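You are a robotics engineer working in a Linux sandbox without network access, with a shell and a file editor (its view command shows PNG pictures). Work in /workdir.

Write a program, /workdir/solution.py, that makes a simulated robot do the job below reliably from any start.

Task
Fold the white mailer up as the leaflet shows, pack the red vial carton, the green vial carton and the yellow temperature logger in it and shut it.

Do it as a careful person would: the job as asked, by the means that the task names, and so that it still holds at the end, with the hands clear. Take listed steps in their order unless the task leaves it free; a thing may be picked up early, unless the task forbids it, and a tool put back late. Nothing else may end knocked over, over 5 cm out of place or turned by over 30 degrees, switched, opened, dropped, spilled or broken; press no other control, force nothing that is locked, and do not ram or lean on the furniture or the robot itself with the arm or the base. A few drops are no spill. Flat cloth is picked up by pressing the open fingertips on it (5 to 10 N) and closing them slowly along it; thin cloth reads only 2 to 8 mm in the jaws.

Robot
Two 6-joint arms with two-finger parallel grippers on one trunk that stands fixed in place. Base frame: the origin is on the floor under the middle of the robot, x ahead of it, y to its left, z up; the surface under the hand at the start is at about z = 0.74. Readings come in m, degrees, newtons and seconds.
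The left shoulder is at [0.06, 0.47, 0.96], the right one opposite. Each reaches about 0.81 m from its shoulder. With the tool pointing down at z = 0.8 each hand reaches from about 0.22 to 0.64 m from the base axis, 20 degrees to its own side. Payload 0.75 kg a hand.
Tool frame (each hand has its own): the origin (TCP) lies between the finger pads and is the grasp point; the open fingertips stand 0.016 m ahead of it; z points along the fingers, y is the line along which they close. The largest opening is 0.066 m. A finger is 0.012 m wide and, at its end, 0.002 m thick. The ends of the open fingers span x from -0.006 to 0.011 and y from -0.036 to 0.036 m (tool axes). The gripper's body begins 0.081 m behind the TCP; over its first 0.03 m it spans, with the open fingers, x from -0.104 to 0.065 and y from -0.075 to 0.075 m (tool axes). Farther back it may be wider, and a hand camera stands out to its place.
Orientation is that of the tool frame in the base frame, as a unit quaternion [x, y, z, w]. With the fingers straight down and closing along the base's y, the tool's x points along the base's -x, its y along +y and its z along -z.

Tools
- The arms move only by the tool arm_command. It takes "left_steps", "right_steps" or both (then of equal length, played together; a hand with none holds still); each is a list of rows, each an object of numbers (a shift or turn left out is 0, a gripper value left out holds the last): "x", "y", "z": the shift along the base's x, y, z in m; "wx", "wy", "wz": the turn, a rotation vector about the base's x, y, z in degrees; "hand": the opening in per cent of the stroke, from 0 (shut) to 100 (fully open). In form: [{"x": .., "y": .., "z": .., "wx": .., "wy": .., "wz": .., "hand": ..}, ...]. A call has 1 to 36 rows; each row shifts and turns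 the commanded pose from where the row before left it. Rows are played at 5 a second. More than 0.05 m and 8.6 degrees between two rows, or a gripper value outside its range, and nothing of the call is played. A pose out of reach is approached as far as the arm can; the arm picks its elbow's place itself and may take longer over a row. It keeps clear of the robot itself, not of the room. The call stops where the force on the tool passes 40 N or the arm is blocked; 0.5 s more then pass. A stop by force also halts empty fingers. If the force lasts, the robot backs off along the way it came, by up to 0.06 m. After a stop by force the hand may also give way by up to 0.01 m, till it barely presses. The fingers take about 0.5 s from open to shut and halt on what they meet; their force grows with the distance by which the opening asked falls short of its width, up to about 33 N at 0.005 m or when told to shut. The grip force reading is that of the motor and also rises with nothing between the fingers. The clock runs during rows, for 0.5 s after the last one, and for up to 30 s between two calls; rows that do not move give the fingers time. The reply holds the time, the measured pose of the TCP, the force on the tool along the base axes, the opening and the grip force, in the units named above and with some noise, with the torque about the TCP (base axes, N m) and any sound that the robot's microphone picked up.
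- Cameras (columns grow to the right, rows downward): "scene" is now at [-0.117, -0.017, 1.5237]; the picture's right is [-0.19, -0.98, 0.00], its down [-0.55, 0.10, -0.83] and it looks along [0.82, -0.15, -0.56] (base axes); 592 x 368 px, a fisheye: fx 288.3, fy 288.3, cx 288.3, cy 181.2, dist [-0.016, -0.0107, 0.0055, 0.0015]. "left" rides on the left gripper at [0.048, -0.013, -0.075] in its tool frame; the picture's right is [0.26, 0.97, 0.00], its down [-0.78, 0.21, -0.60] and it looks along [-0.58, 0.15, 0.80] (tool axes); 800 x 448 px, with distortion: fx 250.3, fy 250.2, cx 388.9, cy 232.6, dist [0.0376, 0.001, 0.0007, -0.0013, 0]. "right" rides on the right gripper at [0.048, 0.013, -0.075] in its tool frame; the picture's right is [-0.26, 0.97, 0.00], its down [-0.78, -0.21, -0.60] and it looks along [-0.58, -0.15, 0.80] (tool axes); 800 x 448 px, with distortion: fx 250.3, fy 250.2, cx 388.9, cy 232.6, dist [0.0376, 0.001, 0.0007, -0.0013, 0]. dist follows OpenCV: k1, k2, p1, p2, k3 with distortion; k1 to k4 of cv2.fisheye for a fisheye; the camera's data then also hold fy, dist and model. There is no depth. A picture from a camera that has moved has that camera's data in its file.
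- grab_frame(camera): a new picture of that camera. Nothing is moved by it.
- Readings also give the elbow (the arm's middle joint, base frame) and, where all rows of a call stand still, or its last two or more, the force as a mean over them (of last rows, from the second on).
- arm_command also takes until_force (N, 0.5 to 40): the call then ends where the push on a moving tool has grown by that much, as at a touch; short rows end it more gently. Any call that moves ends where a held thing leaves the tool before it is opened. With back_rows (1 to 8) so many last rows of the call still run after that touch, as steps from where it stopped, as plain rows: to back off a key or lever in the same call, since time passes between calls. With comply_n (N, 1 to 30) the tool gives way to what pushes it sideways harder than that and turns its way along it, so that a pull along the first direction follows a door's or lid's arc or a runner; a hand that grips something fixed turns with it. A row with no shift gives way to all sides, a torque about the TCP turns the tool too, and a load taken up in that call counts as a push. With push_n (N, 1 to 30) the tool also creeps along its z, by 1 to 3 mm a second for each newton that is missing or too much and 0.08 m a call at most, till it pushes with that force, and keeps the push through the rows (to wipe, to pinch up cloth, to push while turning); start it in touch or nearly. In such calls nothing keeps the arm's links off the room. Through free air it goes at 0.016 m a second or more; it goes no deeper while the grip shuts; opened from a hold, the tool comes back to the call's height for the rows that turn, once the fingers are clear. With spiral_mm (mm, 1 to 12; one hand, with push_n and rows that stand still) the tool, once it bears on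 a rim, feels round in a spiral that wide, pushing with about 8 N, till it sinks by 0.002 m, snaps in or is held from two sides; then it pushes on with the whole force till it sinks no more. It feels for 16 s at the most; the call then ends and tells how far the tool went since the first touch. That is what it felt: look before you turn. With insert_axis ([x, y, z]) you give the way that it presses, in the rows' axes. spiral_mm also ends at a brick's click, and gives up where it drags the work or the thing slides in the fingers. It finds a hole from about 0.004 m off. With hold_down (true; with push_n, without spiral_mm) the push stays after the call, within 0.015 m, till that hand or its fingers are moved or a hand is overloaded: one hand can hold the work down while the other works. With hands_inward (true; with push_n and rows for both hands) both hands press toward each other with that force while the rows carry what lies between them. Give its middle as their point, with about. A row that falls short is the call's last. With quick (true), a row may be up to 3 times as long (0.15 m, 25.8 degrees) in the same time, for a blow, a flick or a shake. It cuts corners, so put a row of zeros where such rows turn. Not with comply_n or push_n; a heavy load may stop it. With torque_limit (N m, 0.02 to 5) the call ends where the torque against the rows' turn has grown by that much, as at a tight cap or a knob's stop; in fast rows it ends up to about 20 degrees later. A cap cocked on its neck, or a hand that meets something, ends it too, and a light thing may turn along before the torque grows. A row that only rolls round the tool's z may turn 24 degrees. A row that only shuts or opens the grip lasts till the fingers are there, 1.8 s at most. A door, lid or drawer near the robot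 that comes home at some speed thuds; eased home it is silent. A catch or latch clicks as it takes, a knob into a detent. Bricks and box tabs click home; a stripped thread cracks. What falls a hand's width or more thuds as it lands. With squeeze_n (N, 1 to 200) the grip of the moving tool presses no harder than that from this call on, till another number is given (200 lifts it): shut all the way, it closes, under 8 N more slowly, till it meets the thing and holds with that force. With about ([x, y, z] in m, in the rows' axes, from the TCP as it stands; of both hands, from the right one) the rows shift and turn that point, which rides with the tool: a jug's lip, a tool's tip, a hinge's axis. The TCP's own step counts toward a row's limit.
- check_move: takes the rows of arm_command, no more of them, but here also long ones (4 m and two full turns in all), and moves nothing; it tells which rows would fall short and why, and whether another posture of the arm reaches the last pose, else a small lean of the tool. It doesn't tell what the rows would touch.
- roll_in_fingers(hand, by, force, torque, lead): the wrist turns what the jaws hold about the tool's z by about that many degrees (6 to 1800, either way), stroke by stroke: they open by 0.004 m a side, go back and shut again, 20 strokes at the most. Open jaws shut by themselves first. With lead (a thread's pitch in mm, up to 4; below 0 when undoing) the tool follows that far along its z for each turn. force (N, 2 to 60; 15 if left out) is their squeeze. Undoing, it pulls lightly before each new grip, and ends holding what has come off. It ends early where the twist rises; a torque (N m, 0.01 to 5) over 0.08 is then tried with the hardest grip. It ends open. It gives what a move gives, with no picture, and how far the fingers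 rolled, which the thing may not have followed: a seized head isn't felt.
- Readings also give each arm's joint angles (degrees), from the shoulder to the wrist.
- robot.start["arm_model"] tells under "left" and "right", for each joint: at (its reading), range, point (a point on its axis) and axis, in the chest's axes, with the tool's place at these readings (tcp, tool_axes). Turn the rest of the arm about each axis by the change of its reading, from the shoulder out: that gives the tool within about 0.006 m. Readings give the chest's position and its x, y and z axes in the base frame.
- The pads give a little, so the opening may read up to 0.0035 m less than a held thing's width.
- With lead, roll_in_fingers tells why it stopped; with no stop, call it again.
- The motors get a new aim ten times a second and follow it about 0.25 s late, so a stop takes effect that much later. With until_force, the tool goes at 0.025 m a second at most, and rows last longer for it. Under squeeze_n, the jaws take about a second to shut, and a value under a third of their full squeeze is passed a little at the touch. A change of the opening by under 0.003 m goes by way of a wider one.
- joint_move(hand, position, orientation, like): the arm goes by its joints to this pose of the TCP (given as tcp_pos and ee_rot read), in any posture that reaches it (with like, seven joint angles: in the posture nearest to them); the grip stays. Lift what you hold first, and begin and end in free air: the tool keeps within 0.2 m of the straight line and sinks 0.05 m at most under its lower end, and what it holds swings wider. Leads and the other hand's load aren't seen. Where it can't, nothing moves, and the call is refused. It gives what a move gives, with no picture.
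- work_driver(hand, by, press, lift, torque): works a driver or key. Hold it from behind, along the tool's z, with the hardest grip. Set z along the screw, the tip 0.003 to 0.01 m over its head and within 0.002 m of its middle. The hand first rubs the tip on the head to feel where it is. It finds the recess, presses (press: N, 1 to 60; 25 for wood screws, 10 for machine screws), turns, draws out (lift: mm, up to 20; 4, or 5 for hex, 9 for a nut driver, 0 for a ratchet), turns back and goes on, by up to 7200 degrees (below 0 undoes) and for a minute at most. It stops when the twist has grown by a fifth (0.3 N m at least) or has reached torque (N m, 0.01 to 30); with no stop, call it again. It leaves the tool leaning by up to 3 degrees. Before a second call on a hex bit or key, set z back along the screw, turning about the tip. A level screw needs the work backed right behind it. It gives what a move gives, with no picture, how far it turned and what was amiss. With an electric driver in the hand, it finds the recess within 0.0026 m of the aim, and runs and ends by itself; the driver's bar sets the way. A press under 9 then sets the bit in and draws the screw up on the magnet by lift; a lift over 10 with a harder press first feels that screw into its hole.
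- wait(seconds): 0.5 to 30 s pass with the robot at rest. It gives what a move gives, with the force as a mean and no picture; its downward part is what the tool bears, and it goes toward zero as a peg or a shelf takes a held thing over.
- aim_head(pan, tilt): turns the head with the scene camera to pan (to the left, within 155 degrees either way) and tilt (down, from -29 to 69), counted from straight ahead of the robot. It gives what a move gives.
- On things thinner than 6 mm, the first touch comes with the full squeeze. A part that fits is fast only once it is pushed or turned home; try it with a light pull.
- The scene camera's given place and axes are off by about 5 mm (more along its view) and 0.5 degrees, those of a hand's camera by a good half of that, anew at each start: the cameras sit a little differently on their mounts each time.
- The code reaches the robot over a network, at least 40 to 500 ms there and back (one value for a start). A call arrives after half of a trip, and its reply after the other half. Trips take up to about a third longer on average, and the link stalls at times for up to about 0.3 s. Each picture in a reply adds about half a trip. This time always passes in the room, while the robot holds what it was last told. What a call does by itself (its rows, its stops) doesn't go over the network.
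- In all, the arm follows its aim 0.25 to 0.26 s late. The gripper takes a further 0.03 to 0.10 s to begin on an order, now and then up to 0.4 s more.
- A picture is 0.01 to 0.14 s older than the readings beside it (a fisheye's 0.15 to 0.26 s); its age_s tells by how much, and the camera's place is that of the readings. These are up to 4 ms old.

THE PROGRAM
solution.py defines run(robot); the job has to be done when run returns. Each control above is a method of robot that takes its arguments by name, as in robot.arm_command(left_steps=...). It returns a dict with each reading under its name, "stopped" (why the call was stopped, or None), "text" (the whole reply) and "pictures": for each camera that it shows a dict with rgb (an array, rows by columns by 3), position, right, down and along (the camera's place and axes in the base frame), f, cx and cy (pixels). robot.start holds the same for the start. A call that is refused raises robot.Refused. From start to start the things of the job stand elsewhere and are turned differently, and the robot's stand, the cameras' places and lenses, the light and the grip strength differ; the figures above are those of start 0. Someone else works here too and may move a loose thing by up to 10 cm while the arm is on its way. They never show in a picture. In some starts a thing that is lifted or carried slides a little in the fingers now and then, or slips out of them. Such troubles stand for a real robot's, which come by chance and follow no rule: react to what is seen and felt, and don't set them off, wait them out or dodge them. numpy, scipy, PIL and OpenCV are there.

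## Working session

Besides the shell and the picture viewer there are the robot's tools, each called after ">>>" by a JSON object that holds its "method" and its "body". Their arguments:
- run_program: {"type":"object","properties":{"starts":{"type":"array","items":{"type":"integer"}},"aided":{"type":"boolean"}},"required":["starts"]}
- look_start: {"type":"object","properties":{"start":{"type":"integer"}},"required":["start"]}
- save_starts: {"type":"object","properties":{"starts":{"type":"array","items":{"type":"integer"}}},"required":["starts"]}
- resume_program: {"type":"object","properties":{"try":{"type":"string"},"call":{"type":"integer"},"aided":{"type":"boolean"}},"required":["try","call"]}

Start 0 reads:
time: 0.0
left_tcp_pos: [0.3303, 0.1282, 0.9985]
left_ee_rot: [0.001, 1.0, 0.005, -0.003]
left_wrist_force: [-0.1, -0.3, -0.2]
left_ft_torque: [-0.02, -0.06, -0.02]
left_gripper_width: 0.0659
left_grasp_force: 0.0
left_joint angles: [51.7, 16.0, 0.0, 80.4, 0.0, 84.3, 51.6]
left_elbow: [0.1469, 0.3602, 1.2331]
right_tcp_pos: [0.33, -0.1286, 1.0161]
right_ee_rot: [-0.001, 1.0, -0.005, -0.004]
right_wrist_force: [0.1, 0.5, 0.8]
right_ft_torque: [-0.04, 0.01, 0.0]
right_gripper_width: 0.0659
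right_grasp_force: 0.0
right_joint angles: [51.7, 15.6, 0.0, 77.7, 0.0, 87.4, 51.5]
right_elbow: [0.1441, -0.3613, 1.233]
chest position: [-0.0, -0.0, 0.9601]
chest axes: [[1.0, 0.0, 0.0], [0.0, 1.0, 0.0], [0.0, 0.0, 1.0]]
head pan, tilt: [-10.7, 33.8]
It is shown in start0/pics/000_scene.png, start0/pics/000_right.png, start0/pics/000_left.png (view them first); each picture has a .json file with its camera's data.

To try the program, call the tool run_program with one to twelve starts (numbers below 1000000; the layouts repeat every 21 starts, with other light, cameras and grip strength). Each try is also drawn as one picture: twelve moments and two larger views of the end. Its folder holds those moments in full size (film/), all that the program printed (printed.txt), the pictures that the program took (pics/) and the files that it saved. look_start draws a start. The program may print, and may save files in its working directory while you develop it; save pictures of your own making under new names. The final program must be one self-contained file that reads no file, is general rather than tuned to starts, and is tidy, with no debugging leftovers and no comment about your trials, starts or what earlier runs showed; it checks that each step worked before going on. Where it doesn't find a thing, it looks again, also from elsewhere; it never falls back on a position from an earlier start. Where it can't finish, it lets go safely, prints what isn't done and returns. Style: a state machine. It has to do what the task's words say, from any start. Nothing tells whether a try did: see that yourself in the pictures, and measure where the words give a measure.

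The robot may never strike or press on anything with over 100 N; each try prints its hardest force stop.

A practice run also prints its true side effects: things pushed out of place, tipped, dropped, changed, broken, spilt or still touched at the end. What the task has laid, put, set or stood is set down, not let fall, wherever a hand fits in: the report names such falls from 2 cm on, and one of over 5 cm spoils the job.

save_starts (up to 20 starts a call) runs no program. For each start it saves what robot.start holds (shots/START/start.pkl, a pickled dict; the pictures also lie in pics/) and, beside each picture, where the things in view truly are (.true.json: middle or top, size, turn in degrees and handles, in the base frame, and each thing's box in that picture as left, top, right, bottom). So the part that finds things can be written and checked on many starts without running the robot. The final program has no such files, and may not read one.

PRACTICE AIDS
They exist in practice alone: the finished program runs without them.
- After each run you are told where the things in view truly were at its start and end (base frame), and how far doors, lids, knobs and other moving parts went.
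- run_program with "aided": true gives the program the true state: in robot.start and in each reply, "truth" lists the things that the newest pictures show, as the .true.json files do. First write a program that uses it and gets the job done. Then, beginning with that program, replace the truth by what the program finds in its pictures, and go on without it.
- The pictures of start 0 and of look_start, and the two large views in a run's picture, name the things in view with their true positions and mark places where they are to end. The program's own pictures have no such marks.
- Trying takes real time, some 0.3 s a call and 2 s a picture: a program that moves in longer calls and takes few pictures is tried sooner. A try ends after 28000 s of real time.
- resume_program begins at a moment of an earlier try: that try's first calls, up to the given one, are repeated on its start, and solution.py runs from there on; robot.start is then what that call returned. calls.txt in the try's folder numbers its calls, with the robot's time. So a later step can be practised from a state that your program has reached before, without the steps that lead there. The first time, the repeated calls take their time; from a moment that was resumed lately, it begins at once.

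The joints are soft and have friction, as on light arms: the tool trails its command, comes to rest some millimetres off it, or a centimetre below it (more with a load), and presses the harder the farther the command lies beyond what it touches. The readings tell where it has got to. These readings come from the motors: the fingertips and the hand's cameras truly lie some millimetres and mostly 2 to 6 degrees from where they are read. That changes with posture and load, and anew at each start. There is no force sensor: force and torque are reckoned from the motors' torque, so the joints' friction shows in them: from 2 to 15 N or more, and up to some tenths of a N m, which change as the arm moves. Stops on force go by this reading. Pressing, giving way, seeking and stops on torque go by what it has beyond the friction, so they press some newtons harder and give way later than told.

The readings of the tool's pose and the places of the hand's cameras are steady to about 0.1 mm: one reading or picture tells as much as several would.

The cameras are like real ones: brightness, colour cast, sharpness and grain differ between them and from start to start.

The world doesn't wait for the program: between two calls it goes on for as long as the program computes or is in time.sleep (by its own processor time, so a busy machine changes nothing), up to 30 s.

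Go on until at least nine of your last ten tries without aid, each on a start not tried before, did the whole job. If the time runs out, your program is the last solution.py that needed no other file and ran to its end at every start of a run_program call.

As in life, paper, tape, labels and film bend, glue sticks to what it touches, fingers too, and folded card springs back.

```bash
cd /workdir; ls -laR . | head -50; cat start0/pics/*.json; nproc; free -g; python3 -V
```

```text
.:
total 16
drwxr-xr-x  4 agent agent 4096 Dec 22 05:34 .
drwxr-xr-x 22 root  root  4096 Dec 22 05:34 ..
drwxr-xr-x  2 agent agent 4096 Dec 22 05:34 pics
drwxr-xr-x  3 agent agent 4096 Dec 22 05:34 start0

./pics:
total 8
drwxr-xr-x 2 agent agent 4096 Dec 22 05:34 .
drwxr-xr-x 4 agent agent 4096 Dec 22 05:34 ..

./start0:
total 12
drwxr-xr-x 3 agent agent 4096 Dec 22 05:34 .
drwxr-xr-x 4 agent agent 4096 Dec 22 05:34 ..
drwxr-xr-x 2 agent agent 4096 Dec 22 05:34 pics

./start0/pics:
total 1132
drwxr-xr-x 2 agent agent   4096 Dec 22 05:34 .
drwxr-xr-x 3 agent agent   4096 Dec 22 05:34 ..
-rw-r--r-- 1 agent agent    274 Jan  1  1970 000_left.json
-rw-r--r-- 1 agent agent 443572 Jan  1  1970 000_left.png
-rw-r--r-- 1 agent agent    276 Jan  1  1970 000_right.json
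-rw-r--r-- 1 agent agent 425059 Jan  1  1970 000_right.png
-rw-r--r-- 1 agent agent    274 Jan  1  1970 000_scene.json
-rw-r--r-- 1 agent agent 262512 Jan  1  1970 000_scene.png
{"position": [0.2838, 0.1157, 1.0734], "right": [-0.2554, 0.9668, 0.0117], "down": [0.7802, 0.1989, 0.5931], "along": [0.5711, 0.1607, -0.8051], "f": 250.3, "cx": 388.9, "cy": 232.6, "fy": 250.2, "dist": [0.0376, 0.001, 0.0007, -0.0013, 0], "model": "radial", "age_s": 0.04}{"position": [0.2826, -0.1156, 1.0921], "right": [0.2543, 0.967, -0.0112], "down": [0.7806, -0.1984, 0.5927], "along": [0.571, -0.1595, -0.8053], "f": 250.3, "cx": 388.9, "cy": 232.6, "fy": 250.2, "dist": [0.0376, 0.001, 0.0007, -0.0013, 0], "model": "radial", "age_s": 0.049}{"position": [-0.117, -0.017, 1.5237], "right": [-0.1851, -0.9827, 0.0], "down": [-0.5468, 0.103, -0.8309], "along": [0.8165, -0.1538, -0.5564], "f": 288.3, "cx": 288.3, "cy": 181.2, "fy": 288.3, "dist": [-0.016, -0.0107, 0.0055, 0.0015], "model": "fisheye", "age_s": 0.163}2
               total        used        free      shared  buff/cache   available
Mem:               3           0           3           0           0           3
Swap:              0           0           0
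Python 3.13.15
```

View /workdir/start0/pics/000_scene.png

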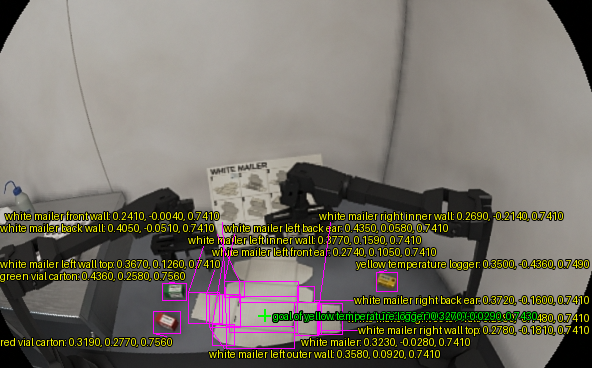

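View /workdir/start0/pics/000_right.png

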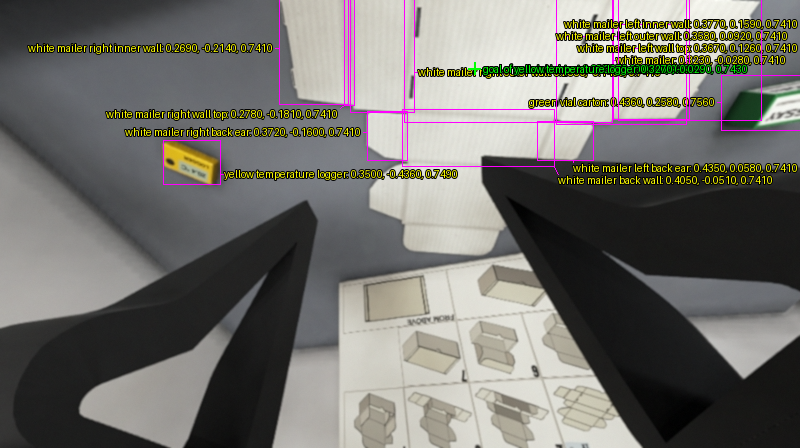

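View /workdir/start0/pics/000_left.png

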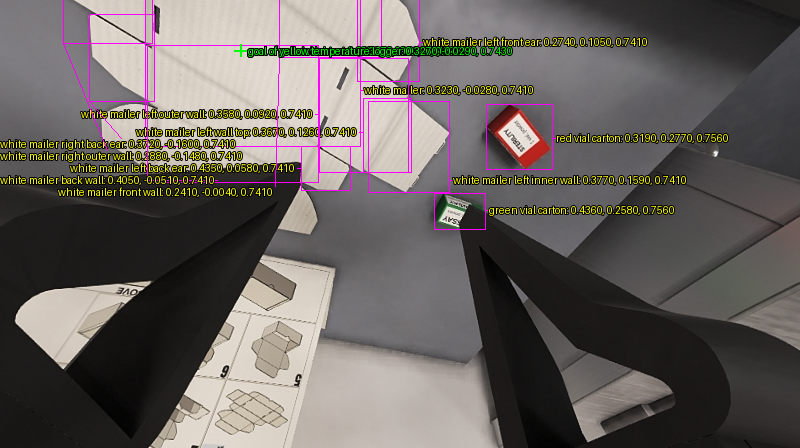

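>>> {"method": "save_starts", "body": {"starts": [0,1,2,3,4,5,6,7,8,9,10,11,12,13,14,15,16,17,18,19]}}

```text
shots/0: start.pkl, pics/000_scene.true.json, pics/000_right.true.json, pics/000_left.true.json
shots/1: start.pkl, pics/000_scene.true.json, pics/000_right.true.json, pics/000_left.true.json
shots/2: start.pkl, pics/000_scene.true.json, pics/000_right.true.json, pics/000_left.true.json
shots/3: start.pkl, pics/000_scene.true.json, pics/000_right.true.json, pics/000_left.true.json
shots/4: start.pkl, pics/000_scene.true.json, pics/000_right.true.json, pics/000_left.true.json
shots/5: start.pkl, pics/000_scene.true.json, pics/000_right.true.json, pics/000_left.true.json
shots/6: start.pkl, pics/000_scene.true.json, pics/000_right.true.json, pics/000_left.true.json
shots/7: start.pkl, pics/000_scene.true.json, pics/000_right.true.json, pics/000_left.true.json
shots/8: start.pkl, pics/000_scene.true.json, pics/000_right.true.json, pics/000_left.true.json
shots/9: start.pkl, pics/000_scene.true.json, pics/000_right.true.json, pics/000_left.true.json
shots/10: start.pkl, pics/000_scene.true.json, pics/000_right.true.json, pics/000_left.true.json
shots/11: start.pkl, pics/000_scene.true.json, pics/000_right.true.json, pics/000_left.true.json
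shots/12: start.pkl, pics/000_scene.true.json, pics/000_right.true.json, pics/000_left.true.json
shots/13: start.pkl, pics/000_scene.true.json, pics/000_right.true.json, pics/000_left.true.json
shots/14: start.pkl, pics/000_scene.true.json, pics/000_right.true.json, pics/000_left.true.json
shots/15: start.pkl, pics/000_scene.true.json, pics/000_right.true.json, pics/000_left.true.json
shots/16: start.pkl, pics/000_scene.true.json, pics/000_right.true.json, pics/000_left.true.json
shots/17: start.pkl, pics/000_scene.true.json, pics/000_right.true.json, pics/000_left.true.json
shots/18: start.pkl, pics/000_scene.true.json, pics/000_right.true.json, pics/000_left.true.json
shots/19: start.pkl, pics/000_scene.true.json, pics/000_right.true.json, pics/000_left.true.json
```

```bash
cd /workdir; ls -R shots/0; cat shots/0/pics/000_scene.true.json; echo; python3 -c "
import pickle
s=pickle.load(open('shots/0/start.pkl','rb'))
for k,v in s.items():
    if k=='pictures':
        for c,p in v.items(): print(c,{a:(b if a!='rgb' else b.shape) for a,b in p.items()})
    else: print(k,':',v)
"; pip list 2>/dev/null
```

```text
shots/0:
pics
start.pkl

shots/0/pics:
000_left.json
000_left.png
000_left.true.json
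000_right.json
000_right.png
000_right.true.json
000_scene.json
000_scene.png
000_scene.true.json
{"time_s": 0.0, "things": [{"name": "white mailer", "centre": [0.323, -0.028, 0.741], "size": [0.186, 0.108, 0.003], "yaw": -106.0, "tilt": 0, "foot_top_z": [0.74, 0.743], "box": [229, 296, 297, 332]}, {"name": "red vial carton", "centre": [0.319, 0.277, 0.756], "size": [0.064, 0.032, 0.032], "yaw": -115.0, "tilt": 0, "foot_top_z": [0.74, 0.772], "box": [153, 311, 180, 333]}, {"name": "white mailer inside", "top": [0.327, -0.029, 0.743], "size": [0.142, 0.081], "yaw": -106.0}, {"name": "green vial carton", "centre": [0.436, 0.258, 0.756], "size": [0.064, 0.032, 0.032], "yaw": -93.0, "tilt": 0, "foot_top_z": [0.74, 0.772], "box": [162, 283, 186, 300]}, {"name": "yellow temperature logger", "centre": [0.35, -0.436, 0.749], "size": [0.06, 0.036, 0.018], "yaw": -130.0, "tilt": 0, "foot_top_z": [0.74, 0.758], "box": [376, 272, 397, 291]}, {"name": "white mailer left wall top", "centre": [0.367, 0.126, 0.741], "moves": "turns", "axis": [0.96, -0.28, 0.0], "pivot": [0.366, 0.123, 0.741], "now": 0.0, "shut_open": [90.0, 0.0], "box": [206, 294, 222, 323]}, {"name": "white mailer left outer wall", "centre": [0.358, 0.092, 0.741], "moves": "turns", "axis": [0.96, -0.28, 0.0], "pivot": [0.349, 0.062, 0.741], "now": -0.0, "shut_open": [90.0, 0.0], "box": [209, 294, 240, 327]}, {"name": "white mailer left front ear", "centre": [0.274, 0.105, 0.741], "handles": [[0.283, 0.122, 0.741]], "moves": "turns", "axis": [0.96, -0.28, 0.0], "pivot": [0.265, 0.083, 0.741], "now": -0.0, "shut_open": [90.0, 0.0], "box": [212, 324, 234, 345]}, {"name": "white mailer left inner wall", "centre": [0.377, 0.159, 0.741], "handles": [[0.384, 0.181, 0.741]], "moves": "turns", "axis": [0.96, -0.28, 0.0], "pivot":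 [0.368, 0.129, 0.741], "now": 0.0, "shut_open": [90.0, 0.0], "box": [188, 292, 219, 323]}, {"name": "white mailer right back ear", "centre": [0.372, -0.16, 0.741], "handles": [[0.363, -0.177, 0.741]], "moves": "turns", "axis": [-0.96, 0.28, 0.0], "pivot": [0.381, -0.138, 0.741], "now": 0.0, "shut_open": [90.0, 0.0], "box": [297, 286, 314, 302]}, {"name": "white mailer right outer wall", "centre": [0.288, -0.148, 0.741], "moves": "turns", "axis": [-0.96, 0.28, 0.0], "pivot": [0.297, -0.117, 0.741], "now": -0.0, "shut_open": [90.0, 0.0], "box": [294, 302, 318, 335]}, {"name": "white mailer right wall top", "centre": [0.278, -0.181, 0.741], "moves": "turns", "axis": [-0.96, 0.28, 0.0], "pivot": [0.279, -0.178, 0.741], "now": 0.0, "shut_open": [90.0, 0.0], "box": [317, 304, 321, 334]}, {"name": "white mailer left back ear", "centre": [0.435, 0.058, 0.741], "handles": [[0.437, 0.077, 0.741]], "moves": "turns", "axis": [0.96, -0.28, 0.0], "pivot": [0.431, 0.035, 0.741], "now": 0.0, "shut_open": [90.0, 0.0], "box": [224, 281, 244, 297]}, {"name": "white mailer right inner wall", "centre": [0.269, -0.214, 0.741], "handles": [[0.262, -0.236, 0.741]], "moves": "turns", "axis": [-0.96, 0.28, 0.0], "pivot": [0.277, -0.184, 0.741], "now": 0.0, "shut_open": [90.0, 0.0], "box": [319, 303, 342, 334]}, {"name": "white mailer back wall", "centre": [0.405, -0.051, 0.741], "moves": "turns", "axis": [-0.28, -0.96, 0.0], "pivot": [0.375, -0.043, 0.741], "now": -0.0, "shut_open": [90.0, 0.0], "box": [239, 281, 298, 302]}, {"name": "white mailer front wall", "centre": [0.241, -0.004, 0.741], "moves": "turns", "axis": [0.28, 0.96, 0.0], "pivot": [0.271, -0.012, 0.741], "now": 0.0, "shut_open": [90.0, 0.0], "box": [226, 326, 294, 348]}]}
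stopped : None
text : time: 0.0
left_tcp_pos: [0.3303, 0.1282, 0.9985]
left_ee_rot: [0.001, 1.0, 0.005, -0.003]
left_wrist_force: [-0.1, -0.3, -0.2]
left_ft_torque: [-0.02, -0.06, -0.02]
left_gripper_width: 0.0659
left_grasp_force: 0.0
left_joint angles: [51.7, 16.0, 0.0, 80.4, 0.0, 84.3, 51.6]
left_elbow: [0.1469, 0.3602, 1.2331]
right_tcp_pos: [0.33, -0.1286, 1.0161]
right_ee_rot: [-0.001, 1.0, -0.005, -0.004]
right_wrist_force: [0.1, 0.5, 0.8]
right_ft_torque: [-0.04, 0.01, 0.0]
right_gripper_width: 0.0659
right_grasp_force: 0.0
right_joint angles: [51.7, 15.6, 0.0, 77.7, 0.0, 87.4, 51.5]
right_elbow: [0.1441, -0.3613, 1.233]
chest position: [-0.0, -0.0, 0.9601]
chest axes: [[1.0, 0.0, 0.0], [0.0, 1.0, 0.0], [0.0, 0.0, 1.0]]
head pan, tilt: [-10.7, 33.8]
time : 0.0
left_tcp_pos : [0.3303, 0.1282, 0.9985]
left_ee_rot : [0.001, 1.0, 0.005, -0.003]
left_wrist_force : [-0.1, -0.3, -0.2]
left_ft_torque : [-0.02, -0.06, -0.02]
left_gripper_width : 0.0659
left_grasp_force : 0.0
left_joint angles : [51.7, 16.0, 0.0, 80.4, 0.0, 84.3, 51.6]
left_elbow : [0.1469, 0.3602, 1.2331]
right_tcp_pos : [0.33, -0.1286, 1.0161]
right_ee_rot : [-0.001, 1.0, -0.005, -0.004]
right_wrist_force : [0.1, 0.5, 0.8]
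right_ft_torque : [-0.04, 0.01, 0.0]
right_gripper_width : 0.0659
right_grasp_force : 0.0
right_joint angles : [51.7, 15.6, 0.0, 77.7, 0.0, 87.4, 51.5]
right_elbow : [0.1441, -0.3613, 1.233]
chest position : [-0.0, -0.0, 0.9601]
chest axes : [[1.0, 0.0, 0.0], [0.0, 1.0, 0.0], [0.0, 0.0, 1.0]]
head pan, tilt : [-10.7, 33.8]
scene {'position': array([-0.117 , -0.017 ,  1.5237]), 'right': array([-0.1851, -0.9827,  0.    ]), 'down': array([-0.5468,  0.103 , -0.8309]), 'along': array([ 0.8165, -0.1538, -0.5564]), 'f': 288.3, 'cx': 288.3, 'cy': 181.2, 'fy': 288.3, 'dist': array([-0.016 , -0.0107,  0.0055,  0.0015]), 'model': 'fisheye', 'age_s': 0.163, 'rgb': (368, 592, 3)}
right {'position': array([ 0.2826, -0.1156,  1.0921]), 'right': array([ 0.2543,  0.967 , -0.0112]), 'down': array([ 0.7806, -0.1984,  0.5927]), 'along': array([ 0.571 , -0.1595, -0.8053]), 'f': 250.3, 'cx': 388.9, 'cy': 232.6, 'fy': 250.2, 'dist': array([ 0.0376,  0.001 ,  0.0007, -0.0013,  0.    ]), 'model': 'radial', 'age_s': 0.049, 'rgb': (448, 800, 3)}
left {'position': array([0.2838, 0.1157, 1.0734]), 'right': array([-0.2554,  0.9668,  0.0117]), 'down': array([0.7802, 0.1989, 0.5931]), 'along': array([ 0.5711,  0.1607, -0.8051]), 'f': 250.3, 'cx': 388.9, 'cy': 232.6, 'fy': 250.2, 'dist': array([ 0.0376,  0.001 ,  0.0007, -0.0013,  0.    ]), 'model': 'radial', 'age_s': 0.04, 'rgb': (448, 800, 3)}
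arm_model : {'left': {'at': [51.68, 16.04, 0.0, 80.4, 0.01, 84.3, 51.57], 'range': [[-175.0, 175.0], [-104.0, 70.0], [0.0, 0.0], [2.0, 178.0], [-175.0, 175.0], [-105.0, 126.0], [-175.0, 175.0]], 'point': [[0.06, 0.47, -0.0481], [0.06, 0.47, 0.0], [0.06, 0.47, 0.0], [0.1469, 0.3601, 0.2719], [0.2701, 0.2042, 0.2495], [0.3317, 0.1262, 0.2382], [0.3309, 0.1272, 0.1335]], 'axis': [[0.0, 0.0, -1.0], [0.7846, 0.6201, 0.0], [0.0, 0.0, 0.0], [0.7846, 0.6201, 0.0], [-0.6162, 0.7796, 0.1121], [0.7845, 0.6201, -0.0001], [0.008, -0.01, 0.9999]], 'slides': [False, False, False, False, False, False, False], 'tcp': [0.3302, 0.1282, 0.0385], 'tool_axes': [[-1.0, 0.0011, 0.0072], [0.0012, 1.0, 0.01], [-0.0072, 0.01, -0.9999]]}, 'right': {'at': [51.65, 15.63, 0.0, 77.66, 0.03, 87.44, 51.52], 'range': [[-175.0, 175.0], [-104.0, 70.0], [0.0, 0.0], [2.0, 178.0], [-175.0, 175.0], [-105.0, 126.0], [-175.0, 175.0]], 'point': [[0.06, -0.47, -0.048], [0.06, -0.47, 0.0], [0.06, -0.47, 0.0], [0.1457, -0.3616, 0.2729], [0.2696, -0.2051, 0.2614], [0.3316, -0.1268, 0.2557], [0.3307, -0.1278, 0.1509]], 'axis': [[0.0, 0.0, 1.0], [-0.7842, 0.6205, 0.0], [0.0, 0.0, 0.0], [-0.7842, 0.6205, 0.0], [0.6194, 0.783, -0.0573], [-0.7842, 0.6205, 0.0005], [-0.0082, -0.0096, -0.9999]], 'slides': [False, False, False, False, False, False, False], 'tcp': [0.33, -0.1287, 0.056], 'tool_axes': [[-1.0, -0.0015, 0.0075], [-0.0016, 1.0, -0.0096], [-0.0075, -0.0096, -0.9999]]}}
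```

>>> {"method": "save_starts", "body": {"starts": [20]}}

```text
shots/20: start.pkl, pics/000_scene.true.json, pics/000_right.true.json, pics/000_left.true.json
```

```bash
cd /workdir; mkdir -p tools v; cat > tools/summ.py <<'E'
import json,pickle,numpy as np,cv2
ims=[]
for s in range(21):
    st=pickle.load(open(f'shots/{s}/start.pkl','rb'))
    T={}
    for c in ('scene','left','right'):
        for t in json.load(open(f'shots/{s}/pics/000_{c}.true.json'))['things']: T[t['name']]=t
    print(s,st['head pan, tilt'],st['left_tcp_pos'],st['right_tcp_pos'],st['chest position'], np.round(st['pictures']['scene']['position'],3))
    for n,t in T.items():
        if 'size' in t: print('    ',n,t.get('centre',t.get('top')),t['size'],t['yaw'],t.get('foot_top_z'))
    ims.append(st['pictures']['scene']['rgb'][130:,60:530])
while len(ims)%3: ims.append(ims[0]*0)
for k in range(2):
    im=np.vstack([np.hstack(ims[i:i+3]) for i in range(k*12,min(len(ims),k*12+12),3)])
    cv2.imwrite(f'v/scenes{k}.png',im[...,::-1])
E
python3 tools/summ.py; python3 -c "
import importlib
for m in ['mujoco','matplotlib','scipy','cv2','PIL','numpy','numba','sklearn','skimage']:
    try: print(m,importlib.import_module(m).__version__)
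    except Exception as e: print(m,'no')
"
```

```text
0 [-10.7, 33.8] [0.3303, 0.1282, 0.9985] [0.33, -0.1286, 1.0161] [-0.0, -0.0, 0.9601] [-0.117 -0.017  1.524]
     white mailer [0.323, -0.028, 0.741] [0.186, 0.108, 0.003] -106.0 [0.74, 0.743]
     red vial carton [0.319, 0.277, 0.756] [0.064, 0.032, 0.032] -115.0 [0.74, 0.772]
     white mailer inside [0.327, -0.029, 0.743] [0.142, 0.081] -106.0 None
     green vial carton [0.436, 0.258, 0.756] [0.064, 0.032, 0.032] -93.0 [0.74, 0.772]
     yellow temperature logger [0.35, -0.436, 0.749] [0.06, 0.036, 0.018] -130.0 [0.74, 0.758]
1 [14.3, 65.4] [0.338, 0.1039, 0.9967] [0.3888, -0.2148, 1.013] [-0.0, -0.0001, 0.96] [-0.147  0.015  1.48 ]
     white mailer [0.314, -0.061, 0.741] [0.186, 0.108, 0.003] -99.0 [0.74, 0.743]
     red vial carton [0.312, 0.287, 0.756] [0.064, 0.032, 0.032] -81.0 [0.74, 0.772]
     white mailer inside [0.318, -0.062, 0.743] [0.142, 0.081] -99.0 None
     green vial carton [0.515, 0.235, 0.756] [0.064, 0.032, 0.032] -79.0 [0.74, 0.772]
     yellow temperature logger [0.285, -0.377, 0.749] [0.06, 0.036, 0.018] -92.0 [0.74, 0.758]
2 [-13.3, 34.3] [0.333, 0.122, 1.0242] [0.3368, -0.1102, 1.0387] [-0.0001, 0.0002, 0.96] [-0.118 -0.021  1.523]
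     white mailer [0.325, -0.025, 0.741] [0.186, 0.108, 0.003] -123.0 [0.74, 0.743]
     red vial carton [0.332, 0.299, 0.756] [0.064, 0.032, 0.032] -112.0 [0.74, 0.772]
     white mailer inside [0.328, -0.027, 0.743] [0.142, 0.081] -123.0 None
     green vial carton [0.528, 0.233, 0.756] [0.064, 0.032, 0.032] -91.0 [0.74, 0.772]
     yellow temperature logger [0.394, -0.39, 0.749] [0.06, 0.036, 0.018] -57.0 [0.74, 0.758]
3 [-22.7, 67.9] [0.3569, 0.2782, 1.0519] [0.2746, -0.0936, 1.0715] [0.0001, -0.0001, 0.96] [-0.153 -0.022  1.478]
     white mailer [0.262, 0.038, 0.741] [0.186, 0.108, 0.003] -75.0 [0.74, 0.743]
     red vial carton [0.341, 0.275, 0.756] [0.064, 0.032, 0.032] -66.0 [0.74, 0.772]
     white mailer inside [0.266, 0.039, 0.743] [0.142, 0.081] -75.0 None
     green vial carton [0.426, 0.287, 0.756] [0.064, 0.032, 0.032] -53.0 [0.74, 0.772]
     yellow temperature logger [0.354, -0.345, 0.749] [0.06, 0.036, 0.018] -96.0 [0.74, 0.758]
4 [-12.4, 51.1] [0.3856, 0.162, 0.9747] [0.3366, -0.1099, 0.9893] [-0.0, 0.0002, 0.9598] [-0.131 -0.017  1.498]
     white mailer [0.333, -0.034, 0.741] [0.186, 0.108, 0.003] -121.0 [0.74, 0.743]
     red vial carton [0.332, 0.261, 0.756] [0.064, 0.032, 0.032] -115.0 [0.74, 0.772]
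     white mailer inside [0.336, -0.036, 0.743] [0.142, 0.081] -121.0 None
     green vial carton [0.44, 0.279, 0.756] [0.064, 0.032, 0.032] -54.0 [0.74, 0.772]
     yellow temperature logger [0.31, -0.356, 0.749] [0.06, 0.036, 0.018] -87.0 [0.74, 0.758]
5 [3.5, 66.9] [0.3343, 0.117, 1.0128] [0.2641, -0.1206, 1.0729] [0.0001, -0.0001, 0.9599] [-0.147  0.004  1.479]
     white mailer [0.332, -0.025, 0.741] [0.186, 0.108, 0.003] -112.0 [0.74, 0.743]
     red vial carton [0.313, 0.259, 0.756] [0.064, 0.032, 0.032] -118.0 [0.74, 0.772]
     white mailer inside [0.336, -0.027, 0.743] [0.142, 0.081] -112.0 None
     green vial carton [0.524, 0.234, 0.756] [0.064, 0.032, 0.032] -89.0 [0.74, 0.772]
     yellow temperature logger [0.484, -0.469, 0.749] [0.06, 0.036, 0.018] -127.0 [0.74, 0.758]
6 [3.2, 41.1] [0.3399, 0.0985, 1.019] [0.3978, -0.212, 0.995] [0.0, -0.0001, 0.96] [-0.12   0.005  1.512]
     white mailer [0.28, -0.041, 0.741] [0.186, 0.108, 0.003] -117.0 [0.74, 0.743]
     red vial carton [0.276, 0.232, 0.756] [0.064, 0.032, 0.032] -112.0 [0.74, 0.772]
     white mailer inside [0.284, -0.043, 0.743] [0.142, 0.081] -117.0 None
     green vial carton [0.493, 0.25, 0.756] [0.064, 0.032, 0.032] -73.0 [0.74, 0.772]
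     yellow temperature logger [0.226, -0.434, 0.749] [0.06, 0.036, 0.018] -82.0 [0.74, 0.758]
7 [-12.4, 53.0] [0.3869, 0.2226, 1.0125] [0.3807, -0.1733, 1.002] [0.0001, 0.0001, 0.9601] [-0.132 -0.016  1.495]
     white mailer [0.334, -0.002, 0.741] [0.186, 0.108, 0.003] -116.0 [0.74, 0.743]
     red vial carton [0.332, 0.228, 0.756] [0.064, 0.032, 0.032] -109.0 [0.74, 0.772]
     white mailer inside [0.338, -0.004, 0.743] [0.142, 0.081] -116.0 None
     green vial carton [0.523, 0.23, 0.756] [0.064, 0.032, 0.032] -52.0 [0.74, 0.772]
     yellow temperature logger [0.251, -0.326, 0.749] [0.06, 0.036, 0.018] -82.0 [0.74, 0.758]
8 [3.6, 39.2] [0.3511, 0.2281, 1.051] [0.3447, -0.0795, 0.9804] [0.0001, -0.0001, 0.9602] [-0.119  0.006  1.515]
     white mailer [0.324, 0.034, 0.741] [0.186, 0.108, 0.003] -76.0 [0.74, 0.743]
     red vial carton [0.407, 0.284, 0.756] [0.064, 0.032, 0.032] -74.0 [0.74, 0.772]
     white mailer inside [0.328, 0.035, 0.743] [0.142, 0.081] -76.0 None
     green vial carton [0.471, 0.29, 0.756] [0.064, 0.032, 0.032] -72.0 [0.74, 0.772]
     yellow temperature logger [0.463, -0.311, 0.749] [0.06, 0.036, 0.018] -69.0 [0.74, 0.758]
9 [3.3, 67.8] [0.317, 0.1588, 1.0701] [0.3401, -0.0967, 0.9992] [-0.0, -0.0002, 0.96] [-0.149  0.003  1.478]
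     white mailer [0.328, -0.036, 0.741] [0.186, 0.108, 0.003] -112.0 [0.74, 0.743]
     red vial carton [0.37, 0.25, 0.756] [0.064, 0.032, 0.032] -116.0 [0.74, 0.772]
     white mailer inside [0.332, -0.037, 0.743] [0.142, 0.081] -112.0 None
     green vial carton [0.484, 0.282, 0.756] [0.064, 0.032, 0.032] -93.0 [0.74, 0.772]
     yellow temperature logger [0.452, -0.354, 0.749] [0.06, 0.036, 0.018] -72.0 [0.74, 0.758]
10 [10.0, 44.3] [0.3359, 0.112, 1.0277] [0.3302, -0.1274, 1.0089] [0.0002, -0.0, 0.9599] [-0.124  0.015  1.508]
     white mailer [0.295, -0.059, 0.741] [0.186, 0.108, 0.003] -104.0 [0.74, 0.743]
     red vial carton [0.304, 0.249, 0.756] [0.064, 0.032, 0.032] -121.0 [0.74, 0.772]
     white mailer inside [0.299, -0.06, 0.743] [0.142, 0.081] -104.0 None
     green vial carton [0.417, 0.26, 0.756] [0.064, 0.032, 0.032] -78.0 [0.74, 0.772]
     yellow temperature logger [0.429, -0.432, 0.749] [0.06, 0.036, 0.018] -84.0 [0.74, 0.758]
11 [-22.3, 67.8] [0.3273, 0.1343, 0.9955] [0.3933, -0.1419, 0.978] [0.0, -0.0001, 0.9601] [-0.153 -0.022  1.478]
     white mailer [0.29, -0.01, 0.741] [0.186, 0.108, 0.003] -104.0 [0.74, 0.743]
     red vial carton [0.209, 0.269, 0.756] [0.064, 0.032, 0.032] -80.0 [0.74, 0.772]
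     white mailer inside [0.294, -0.011, 0.743] [0.142, 0.081] -104.0 None
     green vial carton [0.331, 0.273, 0.756] [0.064, 0.032, 0.032] -120.0 [0.74, 0.772]
     yellow temperature logger [0.456, -0.373, 0.749] [0.06, 0.036, 0.018] -79.0 [0.74, 0.758]
12 [-6.1, 48.2] [0.2803, 0.0756, 1.0741] [0.4023, -0.2758, 1.0385] [0.0001, -0.0001, 0.96] [-0.126 -0.009  1.502]
     white mailer [0.337, -0.13, 0.741] [0.186, 0.108, 0.003] -111.0 [0.74, 0.743]
     red vial carton [0.317, 0.309, 0.756] [0.064, 0.032, 0.032] -113.0 [0.74, 0.772]
     white mailer inside [0.341, -0.131, 0.743] [0.142, 0.081] -111.0 None
     green vial carton [0.39, 0.252, 0.756] [0.064, 0.032, 0.032] -59.0 [0.74, 0.772]
     yellow temperature logger [0.396, -0.426, 0.749] [0.06, 0.036, 0.018] -123.0 [0.74, 0.758]
13 [9.8, 64.0] [0.34, 0.0994, 0.9766] [0.379, -0.1759, 0.9856] [0.0001, 0.0, 0.96] [-0.144  0.011  1.482]
     white mailer [0.321, -0.063, 0.741] [0.186, 0.108, 0.003] -103.0 [0.74, 0.743]
     red vial carton [0.243, 0.276, 0.756] [0.064, 0.032, 0.032] -67.0 [0.74, 0.772]
     white mailer inside [0.325, -0.064, 0.743] [0.142, 0.081] -103.0 None
     green vial carton [0.414, 0.269, 0.756] [0.064, 0.032, 0.032] -79.0 [0.74, 0.772]
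     yellow temperature logger [0.452, -0.422, 0.749] [0.06, 0.036, 0.018] -62.0 [0.74, 0.758]
14 [12.2, 68.8] [0.3368, 0.1103, 1.0429] [0.3808, -0.1724, 0.989] [-0.0001, 0.0002, 0.9601] [-0.151  0.012  1.477]
     white mailer [0.231, -0.055, 0.741] [0.186, 0.108, 0.003] -93.0 [0.74, 0.743]
     red vial carton [0.315, 0.301, 0.756] [0.064, 0.032, 0.032] -111.0 [0.74, 0.772]
     white mailer inside [0.235, -0.056, 0.743] [0.142, 0.081] -93.0 None
     green vial carton [0.424, 0.254, 0.756] [0.064, 0.032, 0.032] -67.0 [0.74, 0.772]
     yellow temperature logger [0.279, -0.465, 0.749] [0.06, 0.036, 0.018] -76.0 [0.74, 0.758]
15 [-16.7, 50.7] [0.315, 0.1621, 1.0716] [0.3419, -0.0908, 0.9865] [-0.0, 0.0002, 0.9599] [-0.132 -0.023  1.498]
     white mailer [0.288, 0.046, 0.741] [0.186, 0.108, 0.003] -80.0 [0.74, 0.743]
     red vial carton [0.399, 0.263, 0.756] [0.064, 0.032, 0.032] -54.0 [0.74, 0.772]
     white mailer inside [0.292, 0.047, 0.743] [0.142, 0.081] -80.0 None
     green vial carton [0.567, 0.224, 0.756] [0.064, 0.032, 0.032] -52.0 [0.74, 0.772]
     yellow temperature logger [0.337, -0.411, 0.749] [0.06, 0.036, 0.018] -123.0 [0.74, 0.758]
16 [-8.1, 49.5] [0.3439, 0.0851, 1.0329] [0.3152, -0.1616, 1.0354] [0.0001, -0.0002, 0.9601] [-0.128 -0.011  1.5  ]
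     white mailer [0.321, -0.103, 0.741] [0.186, 0.108, 0.003] -108.0 [0.74, 0.743]
     red vial carton [0.245, 0.258, 0.756] [0.064, 0.032, 0.032] -95.0 [0.74, 0.772]
     white mailer inside [0.325, -0.104, 0.743] [0.142, 0.081] -108.0 None
     green vial carton [0.493, 0.272, 0.756] [0.064, 0.032, 0.032] -64.0 [0.74, 0.772]
     yellow temperature logger [0.253, -0.377, 0.749] [0.06, 0.036, 0.018] -103.0 [0.74, 0.758]
17 [-26.8, 68.8] [0.3676, 0.1995, 0.9756] [0.3777, -0.1796, 1.01] [-0.0, -0.0001, 0.9602] [-0.156 -0.026  1.477]
     white mailer [0.295, -0.045, 0.741] [0.186, 0.108, 0.003] -114.0 [0.74, 0.743]
     red vial carton [0.297, 0.248, 0.756] [0.064, 0.032, 0.032] -98.0 [0.74, 0.772]
     white mailer inside [0.298, -0.047, 0.743] [0.142, 0.081] -114.0 None
     green vial carton [0.38, 0.285, 0.756] [0.064, 0.032, 0.032] -124.0 [0.74, 0.772]
     yellow temperature logger [0.306, -0.326, 0.749] [0.06, 0.036, 0.018] -63.0 [0.74, 0.758]
18 [-12.2, 51.4] [0.3935, 0.2258, 0.9742] [0.2839, -0.0611, 1.0615] [0.0, 0.0, 0.9599] [-0.131 -0.016  1.498]
     white mailer [0.273, -0.002, 0.741] [0.186, 0.108, 0.003] -81.0 [0.74, 0.743]
     red vial carton [0.236, 0.288, 0.756] [0.064, 0.032, 0.032] -62.0 [0.74, 0.772]
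     white mailer inside [0.277, -0.001, 0.743] [0.142, 0.081] -81.0 None
     green vial carton [0.353, 0.308, 0.756] [0.064, 0.032, 0.032] -100.0 [0.74, 0.772]
     yellow temperature logger [0.265, -0.378, 0.749] [0.06, 0.036, 0.018] -57.0 [0.74, 0.758]
19 [-18.5, 68.8] [0.3044, 0.1817, 1.0684] [0.3412, -0.0938, 1.0089] [0.0003, -0.0, 0.96] [-0.153 -0.018  1.477]
     white mailer [0.335, -0.015, 0.741] [0.186, 0.108, 0.003] -64.0 [0.74, 0.743]
     red vial carton [0.356, 0.294, 0.756] [0.064, 0.032, 0.032] -100.0 [0.74, 0.772]
     white mailer inside [0.339, -0.013, 0.743] [0.142, 0.081] -64.0 None
     green vial carton [0.424, 0.247, 0.756] [0.064, 0.032, 0.032] -62.0 [0.74, 0.772]
     yellow temperature logger [0.423, -0.41, 0.749] [0.06, 0.036, 0.018] -58.0 [0.74, 0.758]
20 [-1.4, 68.8] [0.3943, 0.1379, 0.9759] [0.3222, -0.1469, 1.0039] [-0.0, 0.0, 0.96] [-1.500e-01 -1.000e-03  1.477e+00]
     white mailer [0.279, -0.088, 0.741] [0.186, 0.108, 0.003] -56.0 [0.74, 0.743]
     red vial carton [0.24, 0.24, 0.756] [0.064, 0.032, 0.032] -61.0 [0.74, 0.772]
     white mailer inside [0.282, -0.086, 0.743] [0.142, 0.081] -56.0 None
     green vial carton [0.397, 0.252, 0.756] [0.064, 0.032, 0.032] -93.0 [0.74, 0.772]
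     yellow temperature logger [0.439, -0.444, 0.749] [0.06, 0.036, 0.018] -76.0 [0.74, 0.758]
mujoco 3.10.0
matplotlib no
scipy 1.16.1
cv2 4.12.0
PIL 12.3.0
numpy 2.3.5
numba no
sklearn no
skimage no
```

View /workdir/v/scenes0.png

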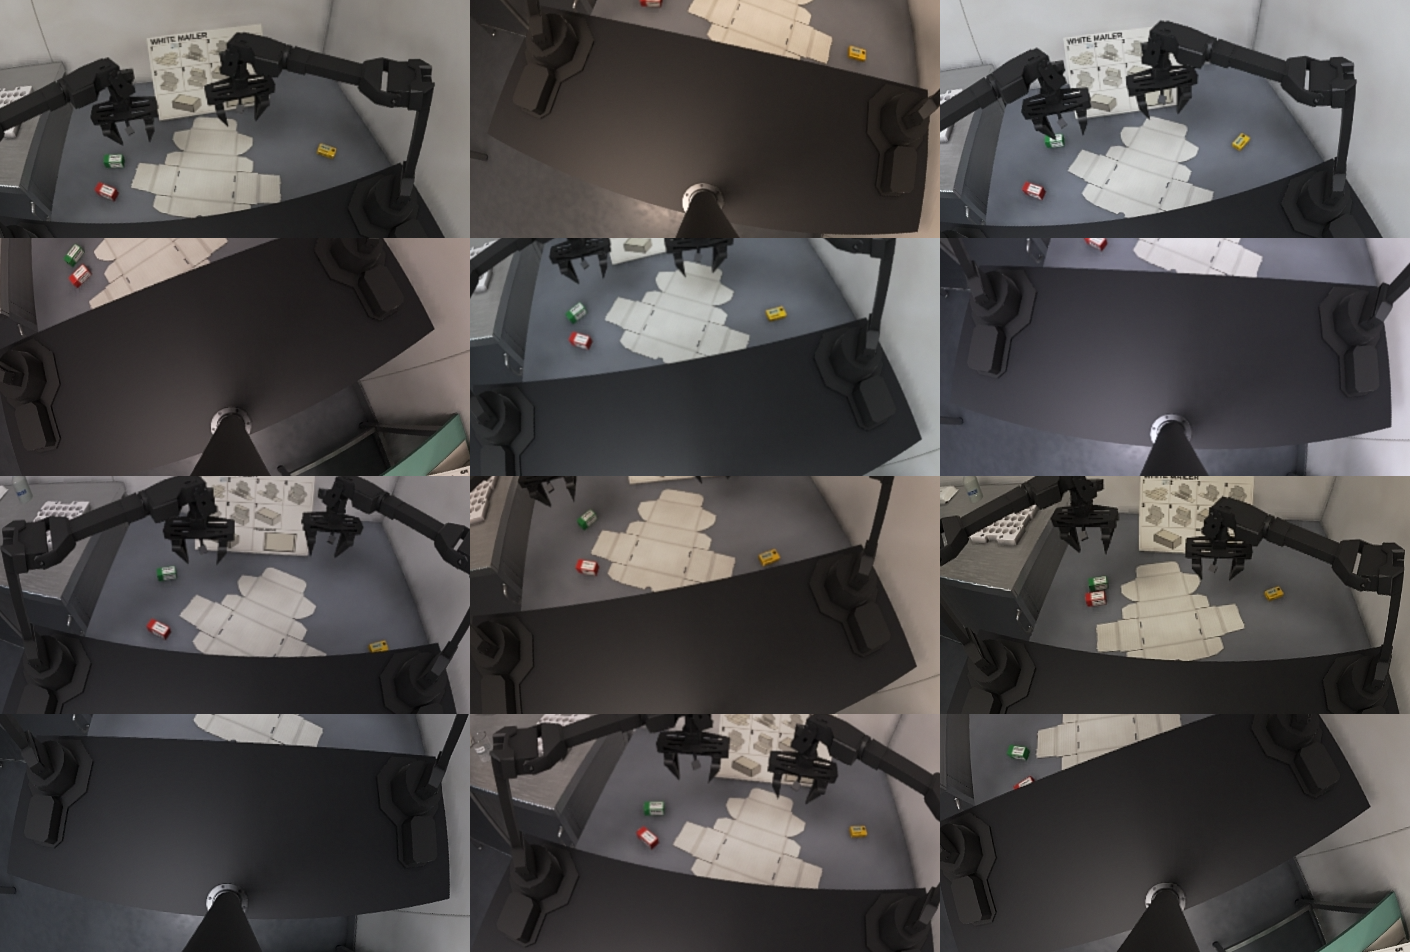

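```bash
cd /workdir; cat > tools/parts.py <<'E'
import json,pickle,numpy as np,collections
acc=collections.defaultdict(list)
for s in range(21):
    T={}
    for c in ('scene','left','right'):
        for t in json.load(open(f'shots/{s}/pics/000_{c}.true.json'))['things']: T[t['name']]=t
    m=T['white mailer']
    c=np.array(m['centre'])
    if 'white mailer left inner wall' in T and 'white mailer right inner wall' in T:
        v=np.array(T['white mailer left inner wall']['centre'])-np.array(T['white mailer right inner wall']['centre']); v/=np.linalg.norm(v)
    else: continue
    u=np.array([v[1],-v[0],0]); R=np.array([u,v,[0,0,1]])
    for n,t in T.items():
        if 'pivot' in t:
            acc[n].append(np.r_[R@(np.array(t['centre'])-c),R@(np.array(t['pivot'])-c),R@np.array(t['axis']),R@(np.array(t['handles'][0])-c) if 'handles' in t else [np.nan]*3,t['shut_open']])
        elif 'mailer' not in n and 'carton' not in n and 'logger' not in n: print(s,t)
np.set_printoptions(suppress=True,precision=4,linewidth=200)
for n,a in sorted(acc.items()): print(n.ljust(35),len(a),np.mean(a,0))
E
python3 tools/parts.py
cat > solution.py <<'E'
import numpy as np, pickle
from scipy.spatial.transform import Rotation as Rot
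def run(robot):
    st=robot.start
    print([m for m in dir(robot) if not m.startswith('_')])
    r=robot.aim_head(pan=0,tilt=40)
    print(r['text'])
    def go(side,p,R,r):
        p0=np.array(r[side+'_tcp_pos']);R0=Rot.from_quat(r[side+'_ee_rot'])
        d=np.array(p)-p0; w=(R*R0.inv()).as_rotvec(degrees=True)
        n=int(max(np.linalg.norm(d)/0.03,np.linalg.norm(w)/7))+1
        rows=[dict(x=d[0]/n,y=d[1]/n,z=d[2]/n,wx=w[0]/n,wy=w[1]/n,wz=w[2]/n)]*n
        r=robot.arm_command(**{side+'_steps':rows})
        print(r['text']); print(list(r.keys()), list(r.get('pictures',{}).keys()))
        return r
    D=Rot.from_quat([0,1,0,0])
    r=go('left',[0.33,0.35,1.05],D,r)
    r=go('right',[0.50,-0.02,0.92],Rot.from_euler('y',-30,degrees=True)*D,r)
    robot.grab_frame(camera='right')
    r=go('right',[0.55,-0.02,0.97],Rot.from_euler('y',-20,degrees=True)*D,r)
    robot.grab_frame(camera='right')
    r=go('right',[0.58,-0.02,1.0],Rot.from_euler('y',-10,degrees=True)*D,r)
    robot.grab_frame(camera='right')
    r=go('right',[0.33,-0.02,0.95],Rot.from_euler('y',20,degrees=True)*D,r)
    robot.grab_frame(camera='right')
    r=go('right',[0.40,-0.02,0.95],Rot.from_euler('y',0,degrees=True)*D,r)
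    robot.grab_frame(camera='right')
    r=go('right',[0.33,-0.35,1.05],D,r)
    r=robot.grab_frame(camera='scene')
    print(r['text'])
E
```

```text
white mailer back wall              9 [ 0.0857 -0.      0.      0.0541  0.      0.     -0.001  -1.0001  0.         nan     nan     nan 90.      0.    ]
white mailer front wall             5 [-0.0854  0.      0.     -0.0539  0.0004  0.      0.0016  0.9999  0.         nan     nan     nan 90.      0.    ]
white mailer left back ear          7 [ 0.0841  0.1136  0.      0.0865  0.0899  0.      1.0009 -0.0014  0.      0.0805  0.1319  0.     90.      0.    ]
white mailer left front ear         7 [-0.0841  0.1138  0.     -0.0863  0.0901  0.      1.     -0.0006  0.     -0.08    0.132   0.     90.      0.    ]
white mailer left inner wall        10 [ 0.0001  0.1941  0.     -0.0001  0.1632  0.      1.0003 -0.001   0.      0.      0.2175  0.     90.      0.    ]
white mailer left lid wing          2 [ 0.1695  0.1049  0.      0.1677  0.0817  0.      1.0017 -0.0017  0.      0.1799  0.1278  0.     90.      0.    ]
white mailer left outer wall        7 [ 0.0003  0.1249  0.      0.0001  0.0932  0.      1.0006 -0.0005  0.         nan     nan     nan 90.      0.    ]
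white mailer left wall top          9 [ 0.0001  0.1598  0.      0.      0.1563  0.      1.0004 -0.0008  0.         nan     nan     nan 90.      0.    ]
white mailer lid                    4 [ 0.1694  0.0002  0.      0.1168  0.      0.     -0.001  -1.      0.         nan     nan     nan 90.      0.    ]
white mailer right back ear         9 [ 0.0841 -0.1137  0.      0.0863 -0.0898  0.     -1.0002  0.0009  0.      0.0804 -0.1319  0.     90.      0.    ]
white mailer right front ear        4 [-0.0842 -0.1138  0.     -0.0862 -0.0899  0.     -0.9998  0.0015  0.     -0.0802 -0.1319  0.     90.      0.    ]
white mailer right inner wall       10 [ 0.0001 -0.1941  0.      0.0001 -0.163   0.     -1.0003  0.001   0.      0.     -0.2173  0.     90.      0.    ]
white mailer right lid wing         6 [ 0.1698 -0.1051  0.      0.1679 -0.0821  0.     -1.0005  0.0007  0.      0.1802 -0.1278  0.     90.      0.    ]
white mailer right outer wall       10 [-0.     -0.1249  0.      0.     -0.0932  0.     -1.0003  0.001   0.         nan     nan     nan 90.      0.    ]
white mailer right wall top         9 [-0.     -0.1599  0.      0.0001 -0.1563  0.     -1.0001  0.0007  0.         nan     nan     nan 90.      0.    ]
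white mailer tuck flap              2 [ 0.2494  0.0001  0.      0.2215  0.0003  0.     -0.0017 -0.9995  0.      0.2696  0.0003  0.     90.      0.    ]
```

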